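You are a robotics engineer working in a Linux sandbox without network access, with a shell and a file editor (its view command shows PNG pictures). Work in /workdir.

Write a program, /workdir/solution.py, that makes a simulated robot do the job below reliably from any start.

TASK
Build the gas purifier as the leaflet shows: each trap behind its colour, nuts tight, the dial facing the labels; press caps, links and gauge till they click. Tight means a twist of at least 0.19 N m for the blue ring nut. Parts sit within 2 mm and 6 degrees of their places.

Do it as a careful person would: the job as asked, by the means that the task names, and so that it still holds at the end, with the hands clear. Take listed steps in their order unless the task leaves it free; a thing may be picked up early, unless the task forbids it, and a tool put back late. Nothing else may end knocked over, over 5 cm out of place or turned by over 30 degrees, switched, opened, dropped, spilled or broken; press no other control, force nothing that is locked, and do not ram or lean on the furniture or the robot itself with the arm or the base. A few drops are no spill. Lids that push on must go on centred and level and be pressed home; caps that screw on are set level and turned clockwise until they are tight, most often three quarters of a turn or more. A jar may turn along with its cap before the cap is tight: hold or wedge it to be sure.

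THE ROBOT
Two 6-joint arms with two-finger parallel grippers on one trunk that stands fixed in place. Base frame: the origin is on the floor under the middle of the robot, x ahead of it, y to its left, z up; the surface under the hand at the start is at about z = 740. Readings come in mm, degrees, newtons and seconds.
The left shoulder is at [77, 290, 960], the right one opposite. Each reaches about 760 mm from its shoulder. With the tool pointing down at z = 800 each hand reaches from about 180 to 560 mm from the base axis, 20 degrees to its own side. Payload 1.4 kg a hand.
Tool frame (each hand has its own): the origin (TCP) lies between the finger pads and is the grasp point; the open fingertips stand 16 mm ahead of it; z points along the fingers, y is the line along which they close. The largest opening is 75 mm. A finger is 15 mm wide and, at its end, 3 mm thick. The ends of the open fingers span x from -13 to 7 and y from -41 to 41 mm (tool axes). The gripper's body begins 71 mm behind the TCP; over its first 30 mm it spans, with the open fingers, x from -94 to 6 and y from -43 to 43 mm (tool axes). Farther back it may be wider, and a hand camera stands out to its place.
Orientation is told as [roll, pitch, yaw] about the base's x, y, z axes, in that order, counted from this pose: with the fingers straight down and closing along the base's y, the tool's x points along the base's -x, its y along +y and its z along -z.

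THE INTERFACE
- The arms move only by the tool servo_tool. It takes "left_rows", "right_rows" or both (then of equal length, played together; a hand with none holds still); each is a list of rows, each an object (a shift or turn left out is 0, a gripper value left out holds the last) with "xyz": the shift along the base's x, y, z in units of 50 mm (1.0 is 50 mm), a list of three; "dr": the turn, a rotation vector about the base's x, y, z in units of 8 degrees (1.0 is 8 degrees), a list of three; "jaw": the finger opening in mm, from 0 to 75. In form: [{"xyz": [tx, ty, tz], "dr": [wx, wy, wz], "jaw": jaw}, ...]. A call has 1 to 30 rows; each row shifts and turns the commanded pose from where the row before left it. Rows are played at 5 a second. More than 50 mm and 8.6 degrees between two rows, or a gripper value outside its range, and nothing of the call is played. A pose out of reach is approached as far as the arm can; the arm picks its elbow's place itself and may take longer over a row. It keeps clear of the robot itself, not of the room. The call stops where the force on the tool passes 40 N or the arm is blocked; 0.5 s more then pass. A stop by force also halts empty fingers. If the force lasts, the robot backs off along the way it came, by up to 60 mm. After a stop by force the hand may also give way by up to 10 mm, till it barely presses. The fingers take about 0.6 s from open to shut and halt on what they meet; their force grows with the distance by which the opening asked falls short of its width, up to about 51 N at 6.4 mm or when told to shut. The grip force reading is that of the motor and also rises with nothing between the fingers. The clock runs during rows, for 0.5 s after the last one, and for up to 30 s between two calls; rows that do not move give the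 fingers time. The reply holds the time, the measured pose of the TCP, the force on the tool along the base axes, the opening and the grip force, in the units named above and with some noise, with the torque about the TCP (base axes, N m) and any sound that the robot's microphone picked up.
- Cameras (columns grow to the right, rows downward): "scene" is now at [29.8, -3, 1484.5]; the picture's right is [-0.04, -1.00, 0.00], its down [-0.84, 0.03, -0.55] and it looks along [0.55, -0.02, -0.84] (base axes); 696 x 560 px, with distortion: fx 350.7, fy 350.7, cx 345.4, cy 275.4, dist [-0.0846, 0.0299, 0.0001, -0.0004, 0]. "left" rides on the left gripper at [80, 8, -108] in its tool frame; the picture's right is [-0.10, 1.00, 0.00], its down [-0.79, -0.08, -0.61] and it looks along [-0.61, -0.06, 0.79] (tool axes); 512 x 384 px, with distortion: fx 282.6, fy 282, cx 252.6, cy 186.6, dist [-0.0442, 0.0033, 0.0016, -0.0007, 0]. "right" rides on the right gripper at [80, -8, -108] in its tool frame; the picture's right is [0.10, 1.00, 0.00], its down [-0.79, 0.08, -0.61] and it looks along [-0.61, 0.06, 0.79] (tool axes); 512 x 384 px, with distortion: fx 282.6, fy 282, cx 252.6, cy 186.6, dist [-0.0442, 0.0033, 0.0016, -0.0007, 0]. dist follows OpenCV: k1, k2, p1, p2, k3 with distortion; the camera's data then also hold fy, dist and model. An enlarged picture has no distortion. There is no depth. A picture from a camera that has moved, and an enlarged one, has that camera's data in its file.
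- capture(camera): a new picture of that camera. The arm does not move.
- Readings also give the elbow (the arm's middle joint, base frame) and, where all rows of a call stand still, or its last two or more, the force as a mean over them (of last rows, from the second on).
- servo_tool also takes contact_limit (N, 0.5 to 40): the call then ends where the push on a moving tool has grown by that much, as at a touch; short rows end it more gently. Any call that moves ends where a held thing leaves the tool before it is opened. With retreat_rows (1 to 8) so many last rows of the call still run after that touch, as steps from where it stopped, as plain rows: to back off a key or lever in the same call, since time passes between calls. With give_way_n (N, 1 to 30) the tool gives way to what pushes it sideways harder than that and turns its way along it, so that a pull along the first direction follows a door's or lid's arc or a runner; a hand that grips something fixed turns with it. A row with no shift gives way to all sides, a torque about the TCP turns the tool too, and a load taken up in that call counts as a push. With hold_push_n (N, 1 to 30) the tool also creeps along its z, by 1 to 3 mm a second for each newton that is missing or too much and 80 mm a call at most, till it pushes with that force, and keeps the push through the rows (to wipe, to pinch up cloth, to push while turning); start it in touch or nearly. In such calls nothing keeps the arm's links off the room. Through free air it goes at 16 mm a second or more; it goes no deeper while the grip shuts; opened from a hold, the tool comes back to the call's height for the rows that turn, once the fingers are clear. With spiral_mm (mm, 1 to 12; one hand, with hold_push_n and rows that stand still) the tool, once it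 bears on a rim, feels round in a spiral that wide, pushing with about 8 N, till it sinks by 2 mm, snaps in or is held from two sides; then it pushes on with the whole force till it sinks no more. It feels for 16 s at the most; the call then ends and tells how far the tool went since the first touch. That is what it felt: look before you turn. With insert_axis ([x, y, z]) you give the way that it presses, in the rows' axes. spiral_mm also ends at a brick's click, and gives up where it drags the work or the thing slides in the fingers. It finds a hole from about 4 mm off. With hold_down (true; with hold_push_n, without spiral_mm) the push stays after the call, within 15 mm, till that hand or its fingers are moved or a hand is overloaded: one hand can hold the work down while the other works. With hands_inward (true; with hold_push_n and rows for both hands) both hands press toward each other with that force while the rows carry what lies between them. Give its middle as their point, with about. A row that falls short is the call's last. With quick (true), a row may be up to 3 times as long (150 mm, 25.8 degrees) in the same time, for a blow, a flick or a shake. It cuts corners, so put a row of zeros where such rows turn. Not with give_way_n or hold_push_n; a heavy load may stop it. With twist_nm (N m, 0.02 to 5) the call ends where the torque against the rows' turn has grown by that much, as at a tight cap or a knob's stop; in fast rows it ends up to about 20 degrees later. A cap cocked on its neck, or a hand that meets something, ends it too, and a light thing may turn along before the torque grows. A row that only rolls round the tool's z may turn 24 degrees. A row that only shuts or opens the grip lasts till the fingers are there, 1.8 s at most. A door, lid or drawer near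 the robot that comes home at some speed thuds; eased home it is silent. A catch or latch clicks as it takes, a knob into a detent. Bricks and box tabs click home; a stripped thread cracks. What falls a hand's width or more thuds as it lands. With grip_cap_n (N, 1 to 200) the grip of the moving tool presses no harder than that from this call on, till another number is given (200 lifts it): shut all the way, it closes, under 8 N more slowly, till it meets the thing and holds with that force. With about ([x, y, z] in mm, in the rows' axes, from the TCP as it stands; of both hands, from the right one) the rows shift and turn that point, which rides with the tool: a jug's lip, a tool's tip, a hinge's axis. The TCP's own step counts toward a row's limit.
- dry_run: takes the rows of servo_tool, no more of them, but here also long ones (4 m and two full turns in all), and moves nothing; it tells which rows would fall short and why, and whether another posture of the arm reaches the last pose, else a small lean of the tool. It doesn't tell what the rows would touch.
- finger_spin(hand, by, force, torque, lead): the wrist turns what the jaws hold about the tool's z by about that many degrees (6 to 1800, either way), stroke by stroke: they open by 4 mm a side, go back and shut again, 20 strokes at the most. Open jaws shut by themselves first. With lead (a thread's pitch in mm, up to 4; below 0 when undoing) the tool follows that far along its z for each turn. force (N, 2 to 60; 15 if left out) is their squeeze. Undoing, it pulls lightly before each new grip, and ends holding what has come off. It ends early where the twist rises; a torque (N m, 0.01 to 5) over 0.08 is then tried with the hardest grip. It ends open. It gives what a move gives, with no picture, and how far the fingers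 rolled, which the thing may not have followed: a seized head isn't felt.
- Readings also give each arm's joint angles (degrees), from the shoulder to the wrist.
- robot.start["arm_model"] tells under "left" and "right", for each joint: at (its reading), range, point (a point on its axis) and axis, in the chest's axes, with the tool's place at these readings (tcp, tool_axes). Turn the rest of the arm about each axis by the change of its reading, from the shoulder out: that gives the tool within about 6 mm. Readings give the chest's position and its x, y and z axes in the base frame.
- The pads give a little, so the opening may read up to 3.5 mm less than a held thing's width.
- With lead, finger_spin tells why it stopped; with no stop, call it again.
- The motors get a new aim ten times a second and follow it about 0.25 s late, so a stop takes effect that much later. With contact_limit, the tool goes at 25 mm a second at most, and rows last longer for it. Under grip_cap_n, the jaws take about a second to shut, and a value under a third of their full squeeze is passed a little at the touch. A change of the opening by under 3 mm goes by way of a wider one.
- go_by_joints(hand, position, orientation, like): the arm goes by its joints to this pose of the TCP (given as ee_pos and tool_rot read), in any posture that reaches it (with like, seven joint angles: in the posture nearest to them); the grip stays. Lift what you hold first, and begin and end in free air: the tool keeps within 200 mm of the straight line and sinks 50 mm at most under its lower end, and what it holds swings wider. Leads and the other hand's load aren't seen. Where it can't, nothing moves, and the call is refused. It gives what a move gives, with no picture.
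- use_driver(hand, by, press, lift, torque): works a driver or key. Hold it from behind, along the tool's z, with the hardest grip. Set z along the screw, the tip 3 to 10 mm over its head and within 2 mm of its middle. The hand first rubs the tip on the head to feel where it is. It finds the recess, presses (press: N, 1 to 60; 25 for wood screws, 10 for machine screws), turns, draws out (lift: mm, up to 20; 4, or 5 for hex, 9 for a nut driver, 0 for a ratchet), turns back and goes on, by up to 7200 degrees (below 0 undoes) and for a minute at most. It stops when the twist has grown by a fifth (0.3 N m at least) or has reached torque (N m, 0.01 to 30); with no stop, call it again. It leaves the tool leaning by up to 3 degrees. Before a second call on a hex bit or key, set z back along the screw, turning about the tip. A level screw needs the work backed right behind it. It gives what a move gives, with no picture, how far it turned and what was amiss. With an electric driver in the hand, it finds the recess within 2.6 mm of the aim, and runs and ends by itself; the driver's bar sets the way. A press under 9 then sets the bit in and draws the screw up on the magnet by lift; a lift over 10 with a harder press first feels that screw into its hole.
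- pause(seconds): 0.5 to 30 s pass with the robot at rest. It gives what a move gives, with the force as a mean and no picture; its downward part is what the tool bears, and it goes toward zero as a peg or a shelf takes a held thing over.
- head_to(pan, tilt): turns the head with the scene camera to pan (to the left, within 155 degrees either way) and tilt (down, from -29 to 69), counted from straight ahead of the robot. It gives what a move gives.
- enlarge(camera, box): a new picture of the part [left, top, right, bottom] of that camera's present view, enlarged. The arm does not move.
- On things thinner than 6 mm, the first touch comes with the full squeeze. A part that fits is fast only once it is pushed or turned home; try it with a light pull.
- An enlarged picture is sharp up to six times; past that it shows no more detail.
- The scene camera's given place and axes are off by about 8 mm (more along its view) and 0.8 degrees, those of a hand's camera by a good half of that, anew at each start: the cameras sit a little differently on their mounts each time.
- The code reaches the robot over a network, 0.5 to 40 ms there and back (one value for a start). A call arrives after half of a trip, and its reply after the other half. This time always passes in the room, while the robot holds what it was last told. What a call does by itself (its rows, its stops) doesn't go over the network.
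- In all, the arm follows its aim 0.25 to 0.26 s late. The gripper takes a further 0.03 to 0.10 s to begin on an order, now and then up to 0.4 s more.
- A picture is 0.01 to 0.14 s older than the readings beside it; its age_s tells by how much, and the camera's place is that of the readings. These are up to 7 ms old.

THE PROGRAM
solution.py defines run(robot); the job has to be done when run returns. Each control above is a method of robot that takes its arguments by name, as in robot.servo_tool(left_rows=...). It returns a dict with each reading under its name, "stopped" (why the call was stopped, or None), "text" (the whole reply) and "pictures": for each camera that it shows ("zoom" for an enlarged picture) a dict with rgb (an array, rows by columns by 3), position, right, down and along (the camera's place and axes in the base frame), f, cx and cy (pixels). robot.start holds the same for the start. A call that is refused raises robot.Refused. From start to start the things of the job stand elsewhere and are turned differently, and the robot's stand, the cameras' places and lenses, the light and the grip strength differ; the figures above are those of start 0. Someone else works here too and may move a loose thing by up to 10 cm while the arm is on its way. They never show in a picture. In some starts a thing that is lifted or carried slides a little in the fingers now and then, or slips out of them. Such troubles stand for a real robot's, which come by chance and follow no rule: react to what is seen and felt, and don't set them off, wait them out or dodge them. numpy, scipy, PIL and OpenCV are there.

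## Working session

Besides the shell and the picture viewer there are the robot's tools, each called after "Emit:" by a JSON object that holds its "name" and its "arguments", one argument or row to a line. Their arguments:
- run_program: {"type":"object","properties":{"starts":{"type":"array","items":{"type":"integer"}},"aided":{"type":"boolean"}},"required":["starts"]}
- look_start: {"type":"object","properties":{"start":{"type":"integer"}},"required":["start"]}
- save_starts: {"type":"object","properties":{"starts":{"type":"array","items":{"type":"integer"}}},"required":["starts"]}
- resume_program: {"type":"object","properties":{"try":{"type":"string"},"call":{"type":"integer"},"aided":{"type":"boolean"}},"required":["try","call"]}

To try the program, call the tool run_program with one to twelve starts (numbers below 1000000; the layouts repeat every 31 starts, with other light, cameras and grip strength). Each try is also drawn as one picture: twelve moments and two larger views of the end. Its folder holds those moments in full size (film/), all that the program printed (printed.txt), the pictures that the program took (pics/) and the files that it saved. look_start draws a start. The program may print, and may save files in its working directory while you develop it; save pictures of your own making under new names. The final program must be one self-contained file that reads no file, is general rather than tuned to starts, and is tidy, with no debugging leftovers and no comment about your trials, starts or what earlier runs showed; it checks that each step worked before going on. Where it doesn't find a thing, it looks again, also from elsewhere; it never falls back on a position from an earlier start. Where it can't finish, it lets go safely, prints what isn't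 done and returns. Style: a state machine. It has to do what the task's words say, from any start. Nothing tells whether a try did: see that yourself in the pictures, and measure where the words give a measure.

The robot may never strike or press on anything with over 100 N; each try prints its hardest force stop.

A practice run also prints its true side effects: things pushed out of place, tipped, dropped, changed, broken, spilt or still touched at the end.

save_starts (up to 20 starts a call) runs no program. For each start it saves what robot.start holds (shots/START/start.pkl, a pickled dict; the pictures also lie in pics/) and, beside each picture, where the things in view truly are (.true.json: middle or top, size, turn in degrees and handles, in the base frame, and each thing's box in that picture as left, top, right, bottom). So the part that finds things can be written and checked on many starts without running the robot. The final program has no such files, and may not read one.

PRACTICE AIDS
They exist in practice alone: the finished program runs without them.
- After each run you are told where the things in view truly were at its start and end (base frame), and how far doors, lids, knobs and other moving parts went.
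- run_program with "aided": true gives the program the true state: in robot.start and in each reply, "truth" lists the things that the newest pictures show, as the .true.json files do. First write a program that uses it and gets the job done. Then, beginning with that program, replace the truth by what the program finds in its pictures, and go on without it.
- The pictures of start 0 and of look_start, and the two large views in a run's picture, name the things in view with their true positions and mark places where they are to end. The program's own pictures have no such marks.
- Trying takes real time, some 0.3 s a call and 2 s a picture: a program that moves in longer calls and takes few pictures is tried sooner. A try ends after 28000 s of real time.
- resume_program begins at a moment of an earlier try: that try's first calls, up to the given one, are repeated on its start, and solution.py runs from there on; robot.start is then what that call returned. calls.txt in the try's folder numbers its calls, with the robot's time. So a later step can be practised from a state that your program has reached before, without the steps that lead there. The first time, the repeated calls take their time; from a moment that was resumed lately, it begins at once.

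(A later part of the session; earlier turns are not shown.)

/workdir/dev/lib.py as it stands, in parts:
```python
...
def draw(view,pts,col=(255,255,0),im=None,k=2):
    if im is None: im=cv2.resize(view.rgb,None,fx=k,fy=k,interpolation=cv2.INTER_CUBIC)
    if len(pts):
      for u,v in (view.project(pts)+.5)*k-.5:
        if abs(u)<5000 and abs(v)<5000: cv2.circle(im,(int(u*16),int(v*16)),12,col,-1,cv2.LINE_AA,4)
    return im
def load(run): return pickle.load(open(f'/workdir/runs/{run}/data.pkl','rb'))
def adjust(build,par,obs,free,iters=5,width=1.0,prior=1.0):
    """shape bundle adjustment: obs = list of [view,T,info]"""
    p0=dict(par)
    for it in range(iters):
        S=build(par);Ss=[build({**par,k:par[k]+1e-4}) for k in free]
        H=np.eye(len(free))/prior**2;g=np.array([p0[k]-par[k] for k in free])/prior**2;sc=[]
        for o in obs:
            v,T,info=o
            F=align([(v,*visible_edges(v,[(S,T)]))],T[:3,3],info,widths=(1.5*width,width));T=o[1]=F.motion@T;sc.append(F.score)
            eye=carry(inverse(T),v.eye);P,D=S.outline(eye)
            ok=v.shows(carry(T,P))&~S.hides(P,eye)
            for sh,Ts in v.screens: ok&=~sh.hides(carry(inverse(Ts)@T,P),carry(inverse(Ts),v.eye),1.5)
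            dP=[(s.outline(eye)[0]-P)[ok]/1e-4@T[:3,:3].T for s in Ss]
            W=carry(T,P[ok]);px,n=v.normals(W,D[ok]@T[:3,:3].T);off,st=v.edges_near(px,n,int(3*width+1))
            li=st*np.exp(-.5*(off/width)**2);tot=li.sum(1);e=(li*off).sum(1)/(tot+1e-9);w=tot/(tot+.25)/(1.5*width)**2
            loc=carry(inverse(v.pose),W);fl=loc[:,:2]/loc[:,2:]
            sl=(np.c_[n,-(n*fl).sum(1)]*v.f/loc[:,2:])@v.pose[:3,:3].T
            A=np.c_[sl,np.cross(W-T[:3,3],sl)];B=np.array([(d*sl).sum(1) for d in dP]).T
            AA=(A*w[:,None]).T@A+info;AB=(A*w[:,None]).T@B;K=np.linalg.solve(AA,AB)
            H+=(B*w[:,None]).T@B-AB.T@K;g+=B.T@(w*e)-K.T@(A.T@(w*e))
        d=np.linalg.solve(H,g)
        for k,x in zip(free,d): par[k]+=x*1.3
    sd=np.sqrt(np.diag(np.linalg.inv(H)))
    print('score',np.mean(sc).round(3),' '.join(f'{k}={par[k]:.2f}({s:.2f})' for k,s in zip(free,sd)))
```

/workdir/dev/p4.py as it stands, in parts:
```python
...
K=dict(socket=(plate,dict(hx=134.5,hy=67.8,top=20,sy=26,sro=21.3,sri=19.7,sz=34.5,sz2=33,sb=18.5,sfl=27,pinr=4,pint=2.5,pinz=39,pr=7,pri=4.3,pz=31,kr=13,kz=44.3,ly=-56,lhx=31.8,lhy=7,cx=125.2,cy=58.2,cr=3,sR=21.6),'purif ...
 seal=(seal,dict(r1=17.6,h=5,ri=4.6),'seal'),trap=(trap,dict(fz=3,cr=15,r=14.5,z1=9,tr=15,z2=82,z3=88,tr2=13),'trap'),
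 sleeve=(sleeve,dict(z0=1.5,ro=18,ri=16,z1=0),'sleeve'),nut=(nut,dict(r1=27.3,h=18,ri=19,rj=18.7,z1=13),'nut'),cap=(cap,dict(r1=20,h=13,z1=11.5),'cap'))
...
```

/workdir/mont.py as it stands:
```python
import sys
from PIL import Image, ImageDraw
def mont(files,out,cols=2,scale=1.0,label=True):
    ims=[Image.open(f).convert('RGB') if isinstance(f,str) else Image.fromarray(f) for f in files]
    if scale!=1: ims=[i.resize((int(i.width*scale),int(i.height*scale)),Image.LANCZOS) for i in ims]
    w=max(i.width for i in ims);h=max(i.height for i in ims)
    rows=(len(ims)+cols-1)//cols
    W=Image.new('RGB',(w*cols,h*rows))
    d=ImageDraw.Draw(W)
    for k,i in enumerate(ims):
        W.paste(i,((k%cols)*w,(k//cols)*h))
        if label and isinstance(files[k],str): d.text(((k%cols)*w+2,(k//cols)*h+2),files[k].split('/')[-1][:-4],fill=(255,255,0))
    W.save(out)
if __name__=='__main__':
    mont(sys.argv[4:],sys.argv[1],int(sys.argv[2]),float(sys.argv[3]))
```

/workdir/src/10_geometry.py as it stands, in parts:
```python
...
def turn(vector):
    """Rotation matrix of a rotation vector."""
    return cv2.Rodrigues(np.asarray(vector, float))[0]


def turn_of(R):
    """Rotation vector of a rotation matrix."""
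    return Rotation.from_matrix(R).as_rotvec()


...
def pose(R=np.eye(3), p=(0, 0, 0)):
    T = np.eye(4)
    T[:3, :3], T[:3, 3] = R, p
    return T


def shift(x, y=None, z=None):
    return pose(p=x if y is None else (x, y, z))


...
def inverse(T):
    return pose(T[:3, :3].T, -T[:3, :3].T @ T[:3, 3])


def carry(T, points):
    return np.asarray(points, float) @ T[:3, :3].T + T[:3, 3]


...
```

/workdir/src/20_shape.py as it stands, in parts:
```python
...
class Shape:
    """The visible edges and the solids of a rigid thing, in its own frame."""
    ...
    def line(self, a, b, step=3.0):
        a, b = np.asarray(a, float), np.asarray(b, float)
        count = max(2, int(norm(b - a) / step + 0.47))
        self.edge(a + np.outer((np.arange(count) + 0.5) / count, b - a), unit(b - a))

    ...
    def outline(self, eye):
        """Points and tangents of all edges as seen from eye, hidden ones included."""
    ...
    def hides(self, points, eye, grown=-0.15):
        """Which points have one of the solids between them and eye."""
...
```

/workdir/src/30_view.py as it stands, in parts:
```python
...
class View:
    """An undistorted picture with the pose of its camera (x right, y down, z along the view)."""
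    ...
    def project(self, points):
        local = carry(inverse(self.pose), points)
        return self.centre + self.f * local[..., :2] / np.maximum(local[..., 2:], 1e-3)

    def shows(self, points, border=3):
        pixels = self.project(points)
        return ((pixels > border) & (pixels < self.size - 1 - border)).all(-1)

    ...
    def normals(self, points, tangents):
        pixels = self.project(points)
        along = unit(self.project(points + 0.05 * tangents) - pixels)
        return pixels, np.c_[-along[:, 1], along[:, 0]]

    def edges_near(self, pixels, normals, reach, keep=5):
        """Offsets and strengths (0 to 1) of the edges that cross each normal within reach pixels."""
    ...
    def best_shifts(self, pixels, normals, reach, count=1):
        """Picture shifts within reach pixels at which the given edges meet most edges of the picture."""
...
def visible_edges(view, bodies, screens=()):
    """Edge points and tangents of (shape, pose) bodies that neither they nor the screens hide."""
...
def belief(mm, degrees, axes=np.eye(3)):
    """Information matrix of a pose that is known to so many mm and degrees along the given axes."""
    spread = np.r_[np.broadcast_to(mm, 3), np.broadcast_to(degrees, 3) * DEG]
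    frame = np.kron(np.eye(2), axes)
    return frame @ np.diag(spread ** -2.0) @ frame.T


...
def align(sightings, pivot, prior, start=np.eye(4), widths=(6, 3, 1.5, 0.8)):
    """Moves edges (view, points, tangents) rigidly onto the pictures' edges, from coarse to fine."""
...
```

View /workdir/pics/a.png

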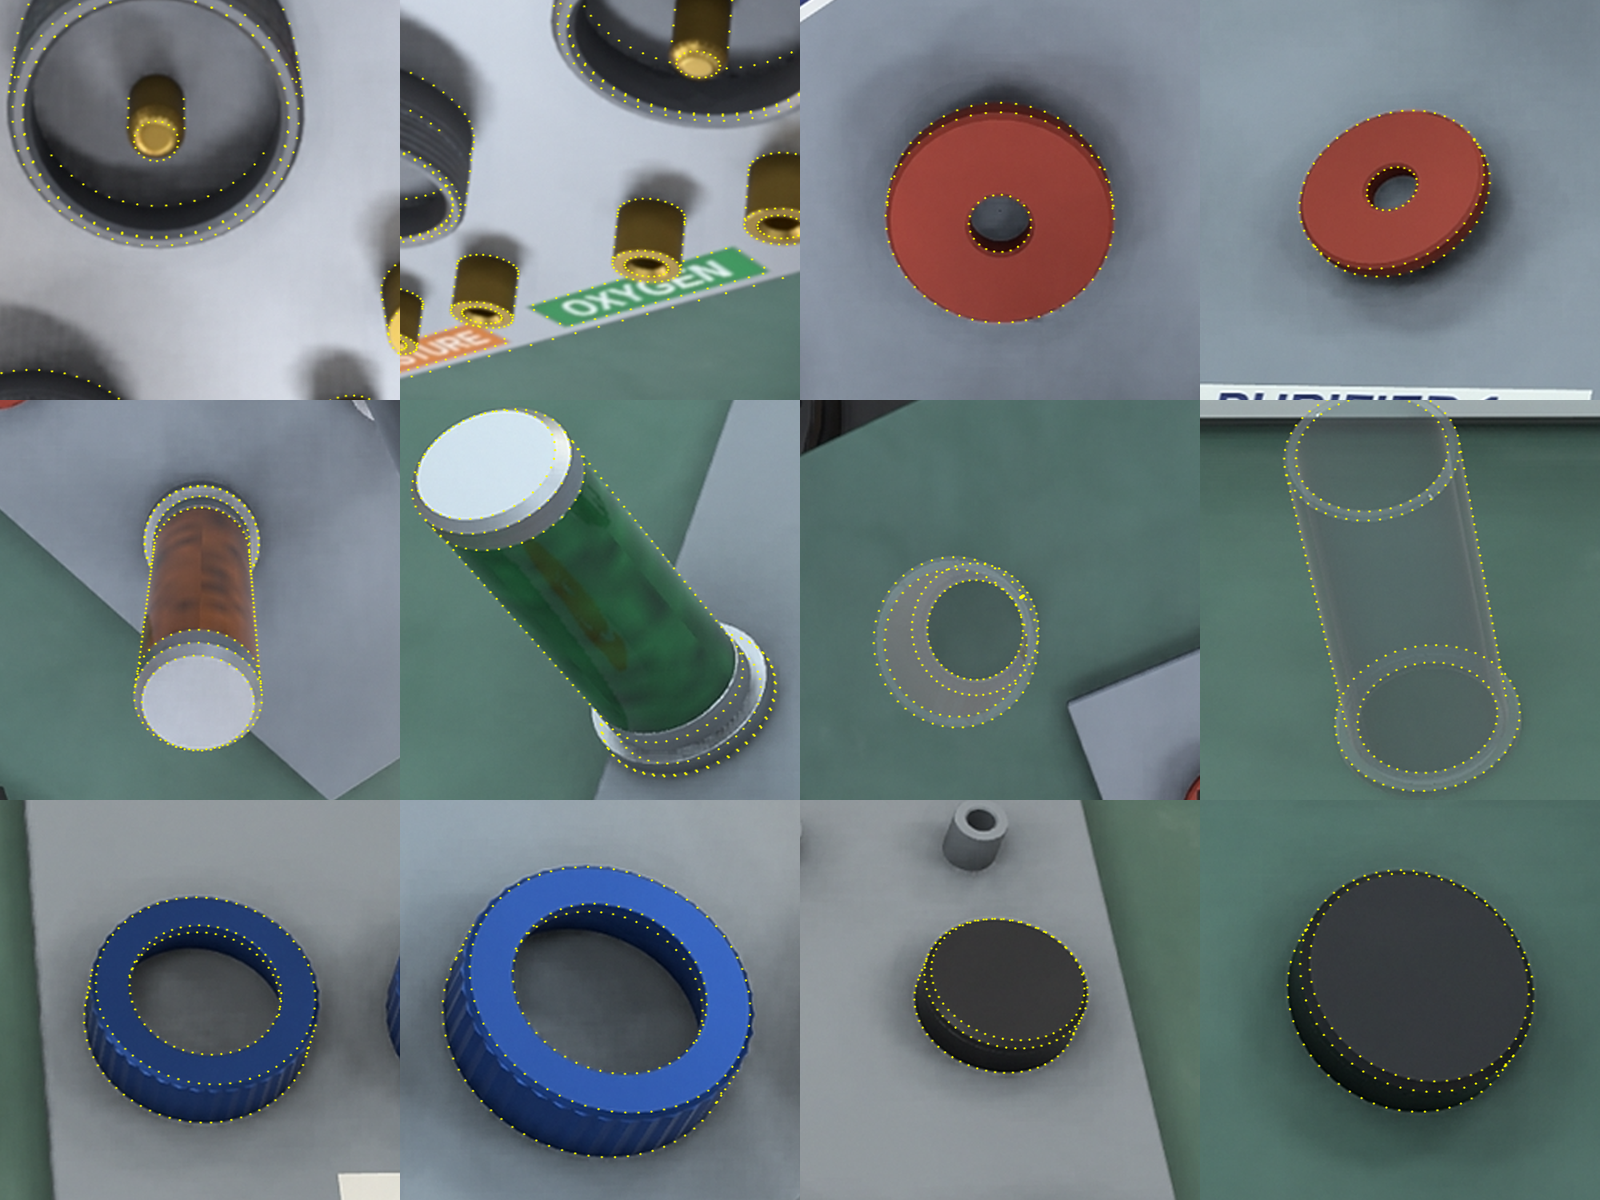

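```bash
cd /workdir/dev
cat >> lib.py <<'EOF'
def O(p): return type('o',(),p)
def adjust2(build,par,obs,free,iters=5,width=1.0,prior=1.0):
    """obs = list of [[(view,key)..],T,info]; build(par,key)"""
    p0=dict(par)
    for it in range(iters):
        cache={}
        def get(key):
            if key not in cache: cache[key]=(build(par,key),[build({**par,k:par[k]+1e-5},key) for k in free])
            return cache[key]
        H=np.eye(len(free))/prior**2;g=np.array([p0[k]-par[k] for k in free])/prior**2;sc=[]
        for o in obs:
            vs,T,info=o
            F=align([(v,*visible_edges(v,[(get(k)[0],T)])) for v,k in vs],T[:3,3],info,widths=(1.5*width,width));T=o[1]=F.motion@T;sc.append(F.score)
            A=[];B=[];E=[];Wt=[]
            for v,k in vs:
                S,Ss=get(k);eye=carry(inverse(T),v.eye);P,D=S.outline(eye)
                ok=v.shows(carry(T,P))&~S.hides(P,eye)
                if not ok.any(): continue
                dP=[(s.outline(eye)[0]-P)[ok]/1e-5@T[:3,:3].T for s in Ss]
                W=carry(T,P[ok]);px,n=v.normals(W,D[ok]@T[:3,:3].T);off,st=v.edges_near(px,n,int(3*width+1))
                li=st*np.exp(-.5*(off/width)**2);tot=li.sum(1);E.append((li*off).sum(1)/(tot+1e-9));Wt.append(tot/(tot+.25)/(1.5*width)**2)
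                loc=carry(inverse(v.pose),W);fl=loc[:,:2]/loc[:,2:]
                sl=(np.c_[n,-(n*fl).sum(1)]*v.f/loc[:,2:])@v.pose[:3,:3].T
                A.append(np.c_[sl,np.cross(W-T[:3,3],sl)]);B.append(np.array([(d*sl).sum(1) for d in dP]).T)
            A=np.vstack(A);B=np.vstack(B);e=np.concatenate(E);w=np.concatenate(Wt)
            AA=(A*w[:,None]).T@A+info;AB=(A*w[:,None]).T@B;K=np.linalg.solve(AA,AB)
            H+=(B*w[:,None]).T@B-AB.T@K;g+=B.T@(w*e)-K.T@(A.T@(w*e))
        d=np.linalg.solve(H,g)
        for k,x in zip(free,d): par[k]+=x*1.3
    sd=np.sqrt(np.diag(np.linalg.inv(H)))
    print('score',np.mean(sc).round(3),' '.join(f'{k}={par[k]:.2f}({s:.2f})' for k,s in zip(free,sd)))
def crop(v,P,half=200,k=2):
    c=np.clip(np.median(v.project(P),0)*k,half,v.size*k-half).astype(int)
    return draw(v,P,k=k)[c[1]-half:c[1]+half,c[0]-half:c[0]+half]
EOF
cat > g2.py <<'EOF'
from lib import *
from p4 import locate
par=dict(t0=3,t1=7.6,z1=-8,t2=23,xa=-2.5,xb=-14,xc=-47,tb=0.0,zt=16.3,zr=-59.4,zl=-59.4,to=24.3,tc=.3)
def build(p,gap):
    g=O(p);S=Shape()
    for s in (-1,1):
        at=lambda x,t,z:(x,s*(gap/2+t),z)
        S.line(at(7,g.t0,15.5),at(7,g.t1,g.z1),1.5);S.line(at(7,g.t1,g.z1),at(7,g.t2,-47),1.5)
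        S.line(at(g.xa,g.tb,15),at(g.xb,g.tb,0),1.5);S.line(at(g.xb,g.tb,0),at(g.xc*.6+g.xb*.4,g.tb,-45*.6),1.5)
        S.line(at(6,g.tc,g.zt),at(-1,g.tc,g.zt),.7);S.line(at(7,.9,g.zt),at(7,2.1,g.zt),.2)
        if s>0: S.line(at(7,6,g.zr),at(7,23,g.zr),1.5);S.line(at(5,g.to,-59.4),at(-15,g.to,-59.4),1.5)
        else: S.line(at(7,0,g.zl),at(7,-18,g.zl),1)
    return S
rec,pics=load('006_start1');vs=[]
M=pose(Rotation.from_matrix(np.mean([(inverse(p['T']['right'])@View(p).given)[:3,:3] for p in pics if p['cam']=='right'],0)).as_matrix(),[80.28,-8.65,-107.58])
for p in pics:
    if p['tag']=='jaw' and p['gap']['right']>10: v=View(p);v.pose=M@pose(turn(np.array([-.58,-.07,-.25])*DEG),[2.32,-6.96,-.19]);vs.append((v,round(p['gap']['right'])))
obs=[[vs,np.eye(4),belief(1,.02)]]
adjust2(build,par,obs,[k for k in par if k not in('zt',)],5,2);adjust2(build,par,obs,[k for k in par if k not in('zt',)],5,1);print(obs[0][1])
ims=[draw(v,visible_edges(v,[(build(par,k),obs[0][1])])[0],k=1) for v,k in vs[-2:]]
S=build(par,75);out=[]
for s in range(31):
    d=pickle.load(open(f'/workdir/shots/{s}/start.pkl','rb'))
    for h in ('left','right'):
        p=dict(d['pictures'][h]);K=np.array([[p['f'],0,p['cx']],[0,p['fy'],p['cy']],[0,0,1]]);K2=K.copy();K2[1,1]=p['f']
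        p['rgb']=cv2.undistort(p['rgb'],K,p['dist'],None,K2);v=View(p)
        v.pose=inverse(pose(Rotation.from_euler('xyz',d[h+'_tool_rot'],degrees=True).as_matrix()@np.diag([-1,1,-1.]),d[h+'_ee_pos']))@v.given
        P,D=visible_edges(v,[(S,np.eye(4))]);best=None
        for dz in (-10,-3,3,10):
            M0=shift(v.pose[:3,2]*dz);px,n=v.normals(carry(M0,P),D)
            for sh in v.best_shifts(px,n,36,3):
                F=align([(v,P,D)],v.eye,belief(6,.5),shift(v.pose[:3,:2]@sh*125/v.f)@M0)
                if best is None or F.score>best.score: best=F
        out.append(np.r_[best.score,carry(best.motion,v.eye)-v.eye,turn_of(best.motion[:3,:3])/DEG])
out=np.array(out);print(np.sort(out[:,0]),out.mean(0),out.std(0))
for p in pics:
    if p['tag'].startswith('tray'):
        v=View(p);c=[533,405] if p['tag']=='tray1' else [533,-205]
        u,w=np.meshgrid(np.arange(150,-150,-.5),np.arange(150,-150,-.5))
        im=cv2.remap(v.rgb,v.project(np.stack([w+c[0],u+c[1],u*0+748],-1)).astype('f4'),None,cv2.INTER_CUBIC);im[::3,::20]=(0,255,255);im[::20,::3]=(0,255,255);im[::2,::100]=(255,255,0);im[::100,::2]=(255,255,0);ims.append(im)
mont(ims,'/workdir/pics/a.png',2,1)
EOF
python3 g2.py
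```

```text
score 0.784 t0=2.93(0.15) t1=7.41(0.20) z1=-9.85(0.59) t2=22.85(0.20) xa=-3.89(0.73) xb=-16.37(0.67) xc=-46.63(0.94) tb=-0.11(0.09) zr=-60.29(0.28) zl=-59.37(0.41) to=26.68(0.44) tc=0.07(0.10)
score 0.763 t0=2.86(0.08) t1=7.67(0.12) z1=-10.85(0.35) t2=22.90(0.11) xa=-5.71(0.51) xb=-18.11(0.44) xc=-45.65(0.81) tb=0.11(0.06) zr=-60.28(0.17) zl=-59.44(0.26) to=27.00(0.28) tc=0.06(0.06)
[[ 1.   -0.    0.   -0.11]
 [ 0.    1.    0.   -0.15]
 [-0.   -0.    1.    1.77]
 [ 0.    0.    0.    1.  ]]
[0.57 0.62 0.63 0.64 0.64 0.65 0.66 0.67 0.67 0.68 0.68 0.68 0.68 0.69 0.69 0.7  0.7  0.7  0.7  0.7  0.7  0.7  0.71 0.71 0.71 0.72 0.72 0.72 0.72 0.72 0.72 0.72 0.73 0.73 0.73 0.73 0.73 0.74 0.74
 0.74 0.75 0.75 0.75 0.75 0.75 0.75 0.76 0.76 0.76 0.76 0.76 0.77 0.77 0.77 0.77 0.77 0.78 0.78 0.78 0.78 0.79 0.83] [ 0.72 -1.67 -0.36 -0.78 -0.05  0.15 -0.02] [0.05 4.33 3.05 4.86 0.29 0.27 0.25]
```

View /workdir/pics/a.png

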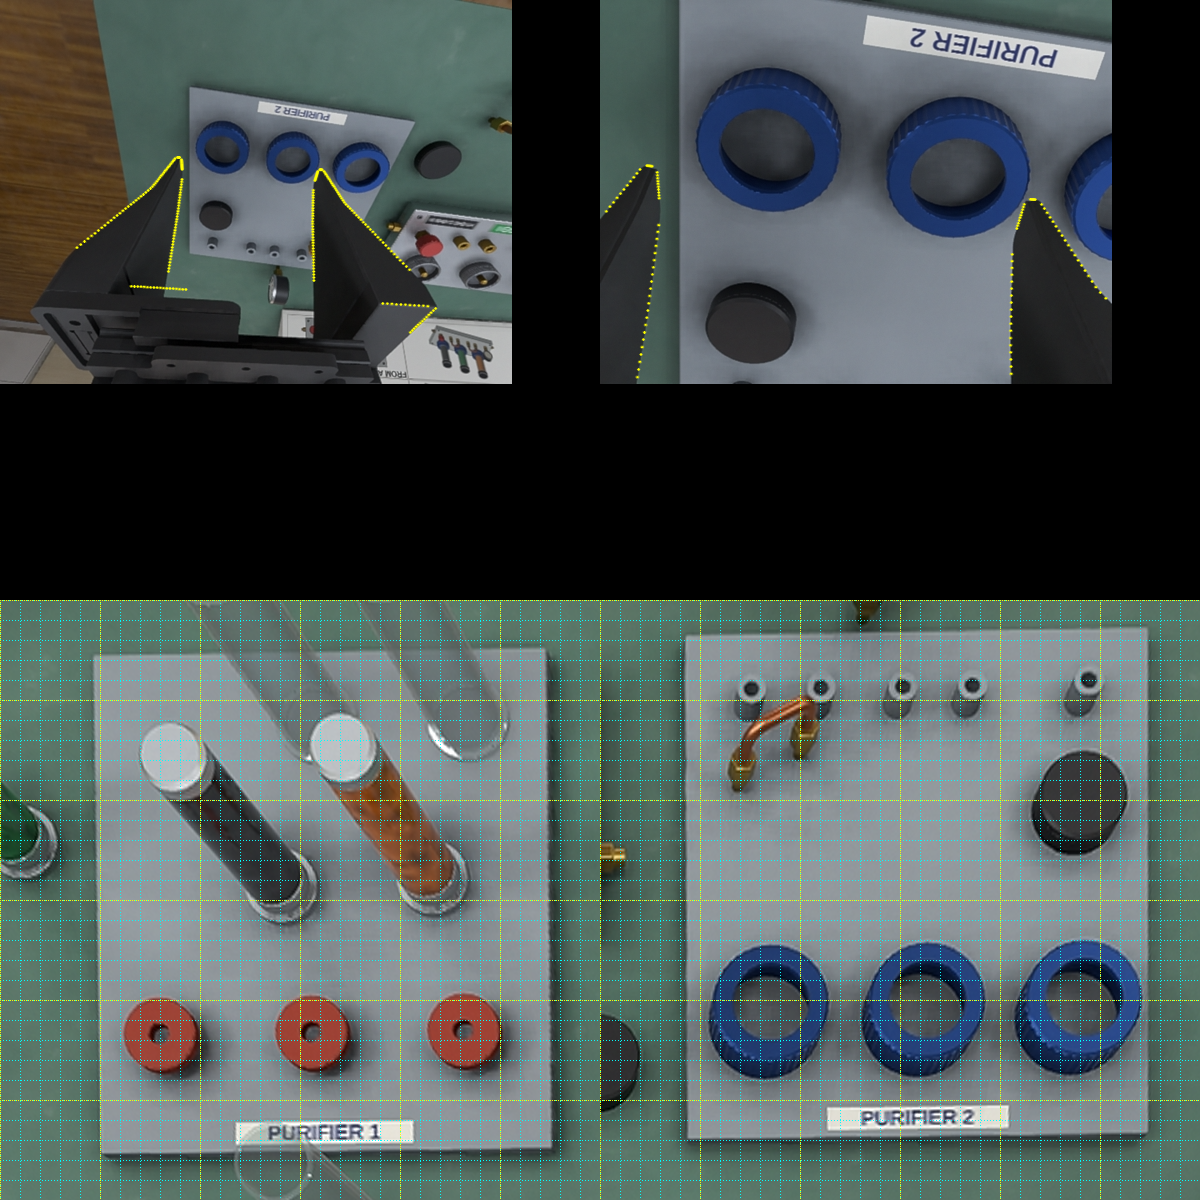

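```bash
cd /workdir && ls -la . src dev runs && cat src/10_geometry.py src/20_shape.py
```

```text
.:
total 48
drwxr-xr-x  8 agent agent 4096 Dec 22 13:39 .
drwxr-xr-x 22 root  root  4096 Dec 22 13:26 ..
drwxr-xr-x  2 agent agent 4096 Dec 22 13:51 dev
-rw-r--r--  1 agent agent  767 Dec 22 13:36 mont.py
drwxr-xr-x  2 agent agent 4096 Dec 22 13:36 pics
drwxr-xr-x 10 agent agent 4096 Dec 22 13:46 runs
drwxr-xr-x 33 agent agent 4096 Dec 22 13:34 shots
-rw-r--r--  1 agent agent 6793 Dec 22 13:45 solution.py
drwxr-xr-x  2 agent agent 4096 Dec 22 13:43 src
drwxr-xr-x  3 agent agent 4096 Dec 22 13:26 start0

dev:
total 84
drwxr-xr-x 2 agent agent  4096 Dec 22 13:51 .
drwxr-xr-x 8 agent agent  4096 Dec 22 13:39 ..
-rw-r--r-- 1 agent agent  1740 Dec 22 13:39 e1.py
-rw-r--r-- 1 agent agent  2736 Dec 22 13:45 e2.py
-rw-r--r-- 1 agent agent  1982 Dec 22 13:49 g1.py
-rw-r--r-- 1 agent agent  2799 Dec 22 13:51 g2.py
-rw-r--r-- 1 agent agent  1223 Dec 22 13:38 k0.py
-rw-r--r-- 1 agent agent  4436 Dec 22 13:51 lib.py
-rw-r--r-- 1 agent agent  2039 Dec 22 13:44 p1.py
-rw-r--r-- 1 agent agent  2060 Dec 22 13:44 p2.py
-rw-r--r-- 1 agent agent   501 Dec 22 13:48 p3.py
-rw-r--r-- 1 agent agent  4135 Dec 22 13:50 p4.py
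-rw-r--r-- 1 agent agent 18108 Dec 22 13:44 plate_obs.pkl
-rw-r--r-- 1 agent agent   357 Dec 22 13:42 show.py
-rw-r--r-- 1 agent agent  4057 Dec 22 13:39 xlib.py

runs:
total 40
drwxr-xr-x 10 agent agent 4096 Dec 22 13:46 .
drwxr-xr-x  8 agent agent 4096 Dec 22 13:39 ..
drwxr-xr-x  3 agent agent 4096 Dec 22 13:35 003_start1
drwxr-xr-x  4 agent agent 4096 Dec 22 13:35 004_start1
drwxr-xr-x  4 agent agent 4096 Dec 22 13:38 005_start1
drwxr-xr-x  4 agent agent 4096 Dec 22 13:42 006_start1
drwxr-xr-x  4 agent agent 4096 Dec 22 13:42 006_start9
drwxr-xr-x  4 agent agent 4096 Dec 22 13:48 007_start1
drwxr-xr-x  4 agent agent 4096 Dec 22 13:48 007_start4
drwxr-xr-x  4 agent agent 4096 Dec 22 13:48 007_start9

src:
total 28
drwxr-xr-x 2 agent agent 4096 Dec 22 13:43 .
drwxr-xr-x 8 agent agent 4096 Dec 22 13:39 ..
-rw-r--r-- 1 agent agent 1650 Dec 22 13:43 10_geometry.py
-rw-r--r-- 1 agent agent 4946 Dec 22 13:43 20_shape.py
-rw-r--r-- 1 agent agent 7986 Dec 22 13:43 30_view.py
import cv2
import numpy as np
from scipy.spatial import ConvexHull
from scipy.spatial.transform import Rotation

# ---------------------------------------------------------------- geometry

EX, EY, EZ = np.eye(3)
DEG = np.pi / 180
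norm = np.linalg.norm


def unit(v):
    v = np.asarray(v, float)
    return v / np.maximum(norm(v, axis=-1, keepdims=True), 1e-12)


def turn(vector):
    """Rotation matrix of a rotation vector."""
    return cv2.Rodrigues(np.asarray(vector, float))[0]


def turn_of(R):
    """Rotation vector of a rotation matrix."""
    return Rotation.from_matrix(R).as_rotvec()


def swing(a, b):
    """The smallest rotation that takes direction a to direction b."""
    a, b = unit(a), unit(b)
    axis = np.cross(a, b)
    if norm(axis) < 1e-9 and a @ b < 0:
        return turn(np.pi * unit(np.cross(a, EX if abs(a[0]) < 0.9 else EY)))
    return turn(unit(axis) * np.arctan2(norm(axis), a @ b))


def angle_between(a, b):
    return np.arccos(np.clip(unit(a) @ unit(b), -1, 1))


def wrap(angle):
    return (angle + np.pi) % (2 * np.pi) - np.pi


def pose(R=np.eye(3), p=(0, 0, 0)):
    T = np.eye(4)
    T[:3, :3], T[:3, 3] = R, p
    return T


def shift(x, y=None, z=None):
    return pose(p=x if y is None else (x, y, z))


def spin(axis, angle):
    return pose(turn(np.asarray(axis) * angle))


def about(point, R):
    """The motion that turns by R about a point."""
    return pose(R, point - R @ point)


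def inverse(T):
    return pose(T[:3, :3].T, -T[:3, :3].T @ T[:3, 3])


def carry(T, points):
    return np.asarray(points, float) @ T[:3, :3].T + T[:3, 3]


def heading(v):
    return np.arctan2(v[1], v[0])


# ---------------------------------------------------------------- shapes

class Shape:
    """The visible edges and the solids of a rigid thing, in its own frame."""

    def __init__(self, clear=False):
        self.clear = clear
        self.points, self.tangents = np.zeros((0, 3)), np.zeros((0, 3))
        self.spine = np.zeros((0, 7))
        self.tubes = np.zeros((0, 9))
        self.hulls = []

    def edge(self, points, tangents):
        self.points = np.vstack([self.points, points])
        self.tangents = np.vstack([self.tangents, np.broadcast_to(tangents, np.shape(points))])

    def ring(self, radius, z, at=np.eye(4)):
        count = int(14.01 + 2 * radius)
        a = np.arange(count) * 2 * np.pi / count
        radial = np.c_[np.cos(a), np.sin(a), 0 * a]
        self.edge(carry(at, radius * radial + z * EZ), np.cross(EZ, radial) @ at[:3, :3].T)

    def line(self, a, b, step=3.0):
        a, b = np.asarray(a, float), np.asarray(b, float)
        count = max(2, int(norm(b - a) / step + 0.47))
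        self.edge(a + np.outer((np.arange(count) + 0.5) / count, b - a), unit(b - a))

    def loop(self, corners, step=3.0):
        for a, b in zip(corners, np.roll(corners, -1, axis=0)):
            self.line(a, b, step)

    def flank(self, a, b, radius, step=2.5):
        """The two outlines of a cylinder, which depend on where it is seen from."""
        a, b = np.asarray(a, float), np.asarray(b, float)
        count = max(1, int(norm(b - a) / step + 0.47))
        rows = [[*(a + (i + 0.5) / count * (b - a)), *unit(b - a), radius] for i in range(count)]
        self.spine = np.vstack([self.spine, rows])

    def tube(self, a, b, radius, bore=0.0):
        a, b = np.asarray(a, float), np.asarray(b, float)
        self.tubes = np.vstack([self.tubes, [*a, *unit(b - a), norm(b - a), radius, bore]])

    def hull(self, corners):
        self.hulls.append(np.unique(ConvexHull(corners).equations.round(5), axis=0))

    def turned(self, rings, flanks, tubes, at=np.eye(4)):
        """A turned piece: rings (r, z), flanks (r, z0, z1) and solids (r, bore, z0, z1)."""
        for radius, z in rings:
            self.ring(radius, z, at)
        for radius, z0, z1 in flanks:
            self.flank(carry(at, z0 * EZ), carry(at, z1 * EZ), radius)
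        for radius, bore, z0, z1 in tubes:
            self.tube(carry(at, z0 * EZ), carry(at, z1 * EZ), radius, bore)
        return self

    def outline(self, eye):
        """Points and tangents of all edges as seen from eye, hidden ones included."""
        centre, axis, radius = self.spine[:, :3], self.spine[:, 3:6], self.spine[:, 6:]
        out = eye - centre
        out -= axis * np.sum(out * axis, 1, keepdims=True)
        near = np.minimum(radius / np.maximum(norm(out, axis=1, keepdims=True), 1e-6), 1)
        out = unit(out)
        middle, aside = centre + radius * near * out, radius * np.sqrt(1 - near ** 2) * np.cross(axis, out)
        return (np.vstack([self.points, middle + aside, middle - aside]),
                np.vstack([self.tangents, axis, axis]))

    def hides(self, points, eye, grown=-0.15):
        """Which points have one of the solids between them and eye."""
        hidden = np.zeros(len(points), bool)
        if self.clear:
            return hidden
        rays = eye - points
        if len(self.tubes):
            foot, axis = self.tubes[:, :3], self.tubes[:, 3:6]
            length, radius, bore = self.tubes[:, 6:].T
            z0, dz = points @ axis.T - np.sum(foot * axis, 1), rays @ axis.T + 1e-9
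            a = np.sum(rays ** 2, 1)[:, None] - dz ** 2 + 1e-6
            b = np.sum(points * rays, 1)[:, None] - rays @ foot.T - z0 * dz
            c = np.sum(points ** 2, 1)[:, None] - 2 * points @ foot.T + np.sum(foot ** 2, 1) - z0 ** 2
            ends = (-grown - z0) / dz, (length + grown - z0) / dz
            first, last = np.maximum(np.minimum(*ends), 0), np.minimum(np.maximum(*ends), 1)

            def run_inside(r):
                half = np.sqrt(np.maximum(b * b - a * (c - r * r), 0))
                return np.maximum(np.minimum((half - b) / a, last) - np.maximum((-half - b) / a, first), 0)

            hollow = np.where(bore > 0, np.maximum(bore - grown, 0), 0)
            hidden |= (run_inside(radius + grown) - run_inside(hollow) > 1e-5).any(1)
        for planes in self.hulls:
            rate = rays @ planes[:, :3].T + 1e-9
            cross = (grown - points @ planes[:, :3].T - planes[:, 3]) / rate
            hidden |= (np.where(rate < 0, cross, 0).max(1, initial=0)
                       < np.where(rate > 0, cross, 1).min(1, initial=1))
        return hidden


def rectangle(x, y, half_x, half_y, z):
    return np.array([[x + i * half_x, y + j * half_y, z] for i, j in ((-1, -1), (1, -1), (1, 1), (-1, 1))])


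def block(low, high):
    return np.array([[x, y, z] for x in (low[0], high[0]) for y in (low[1], high[1]) for z in (low[2], high[2])],
                    float)
```

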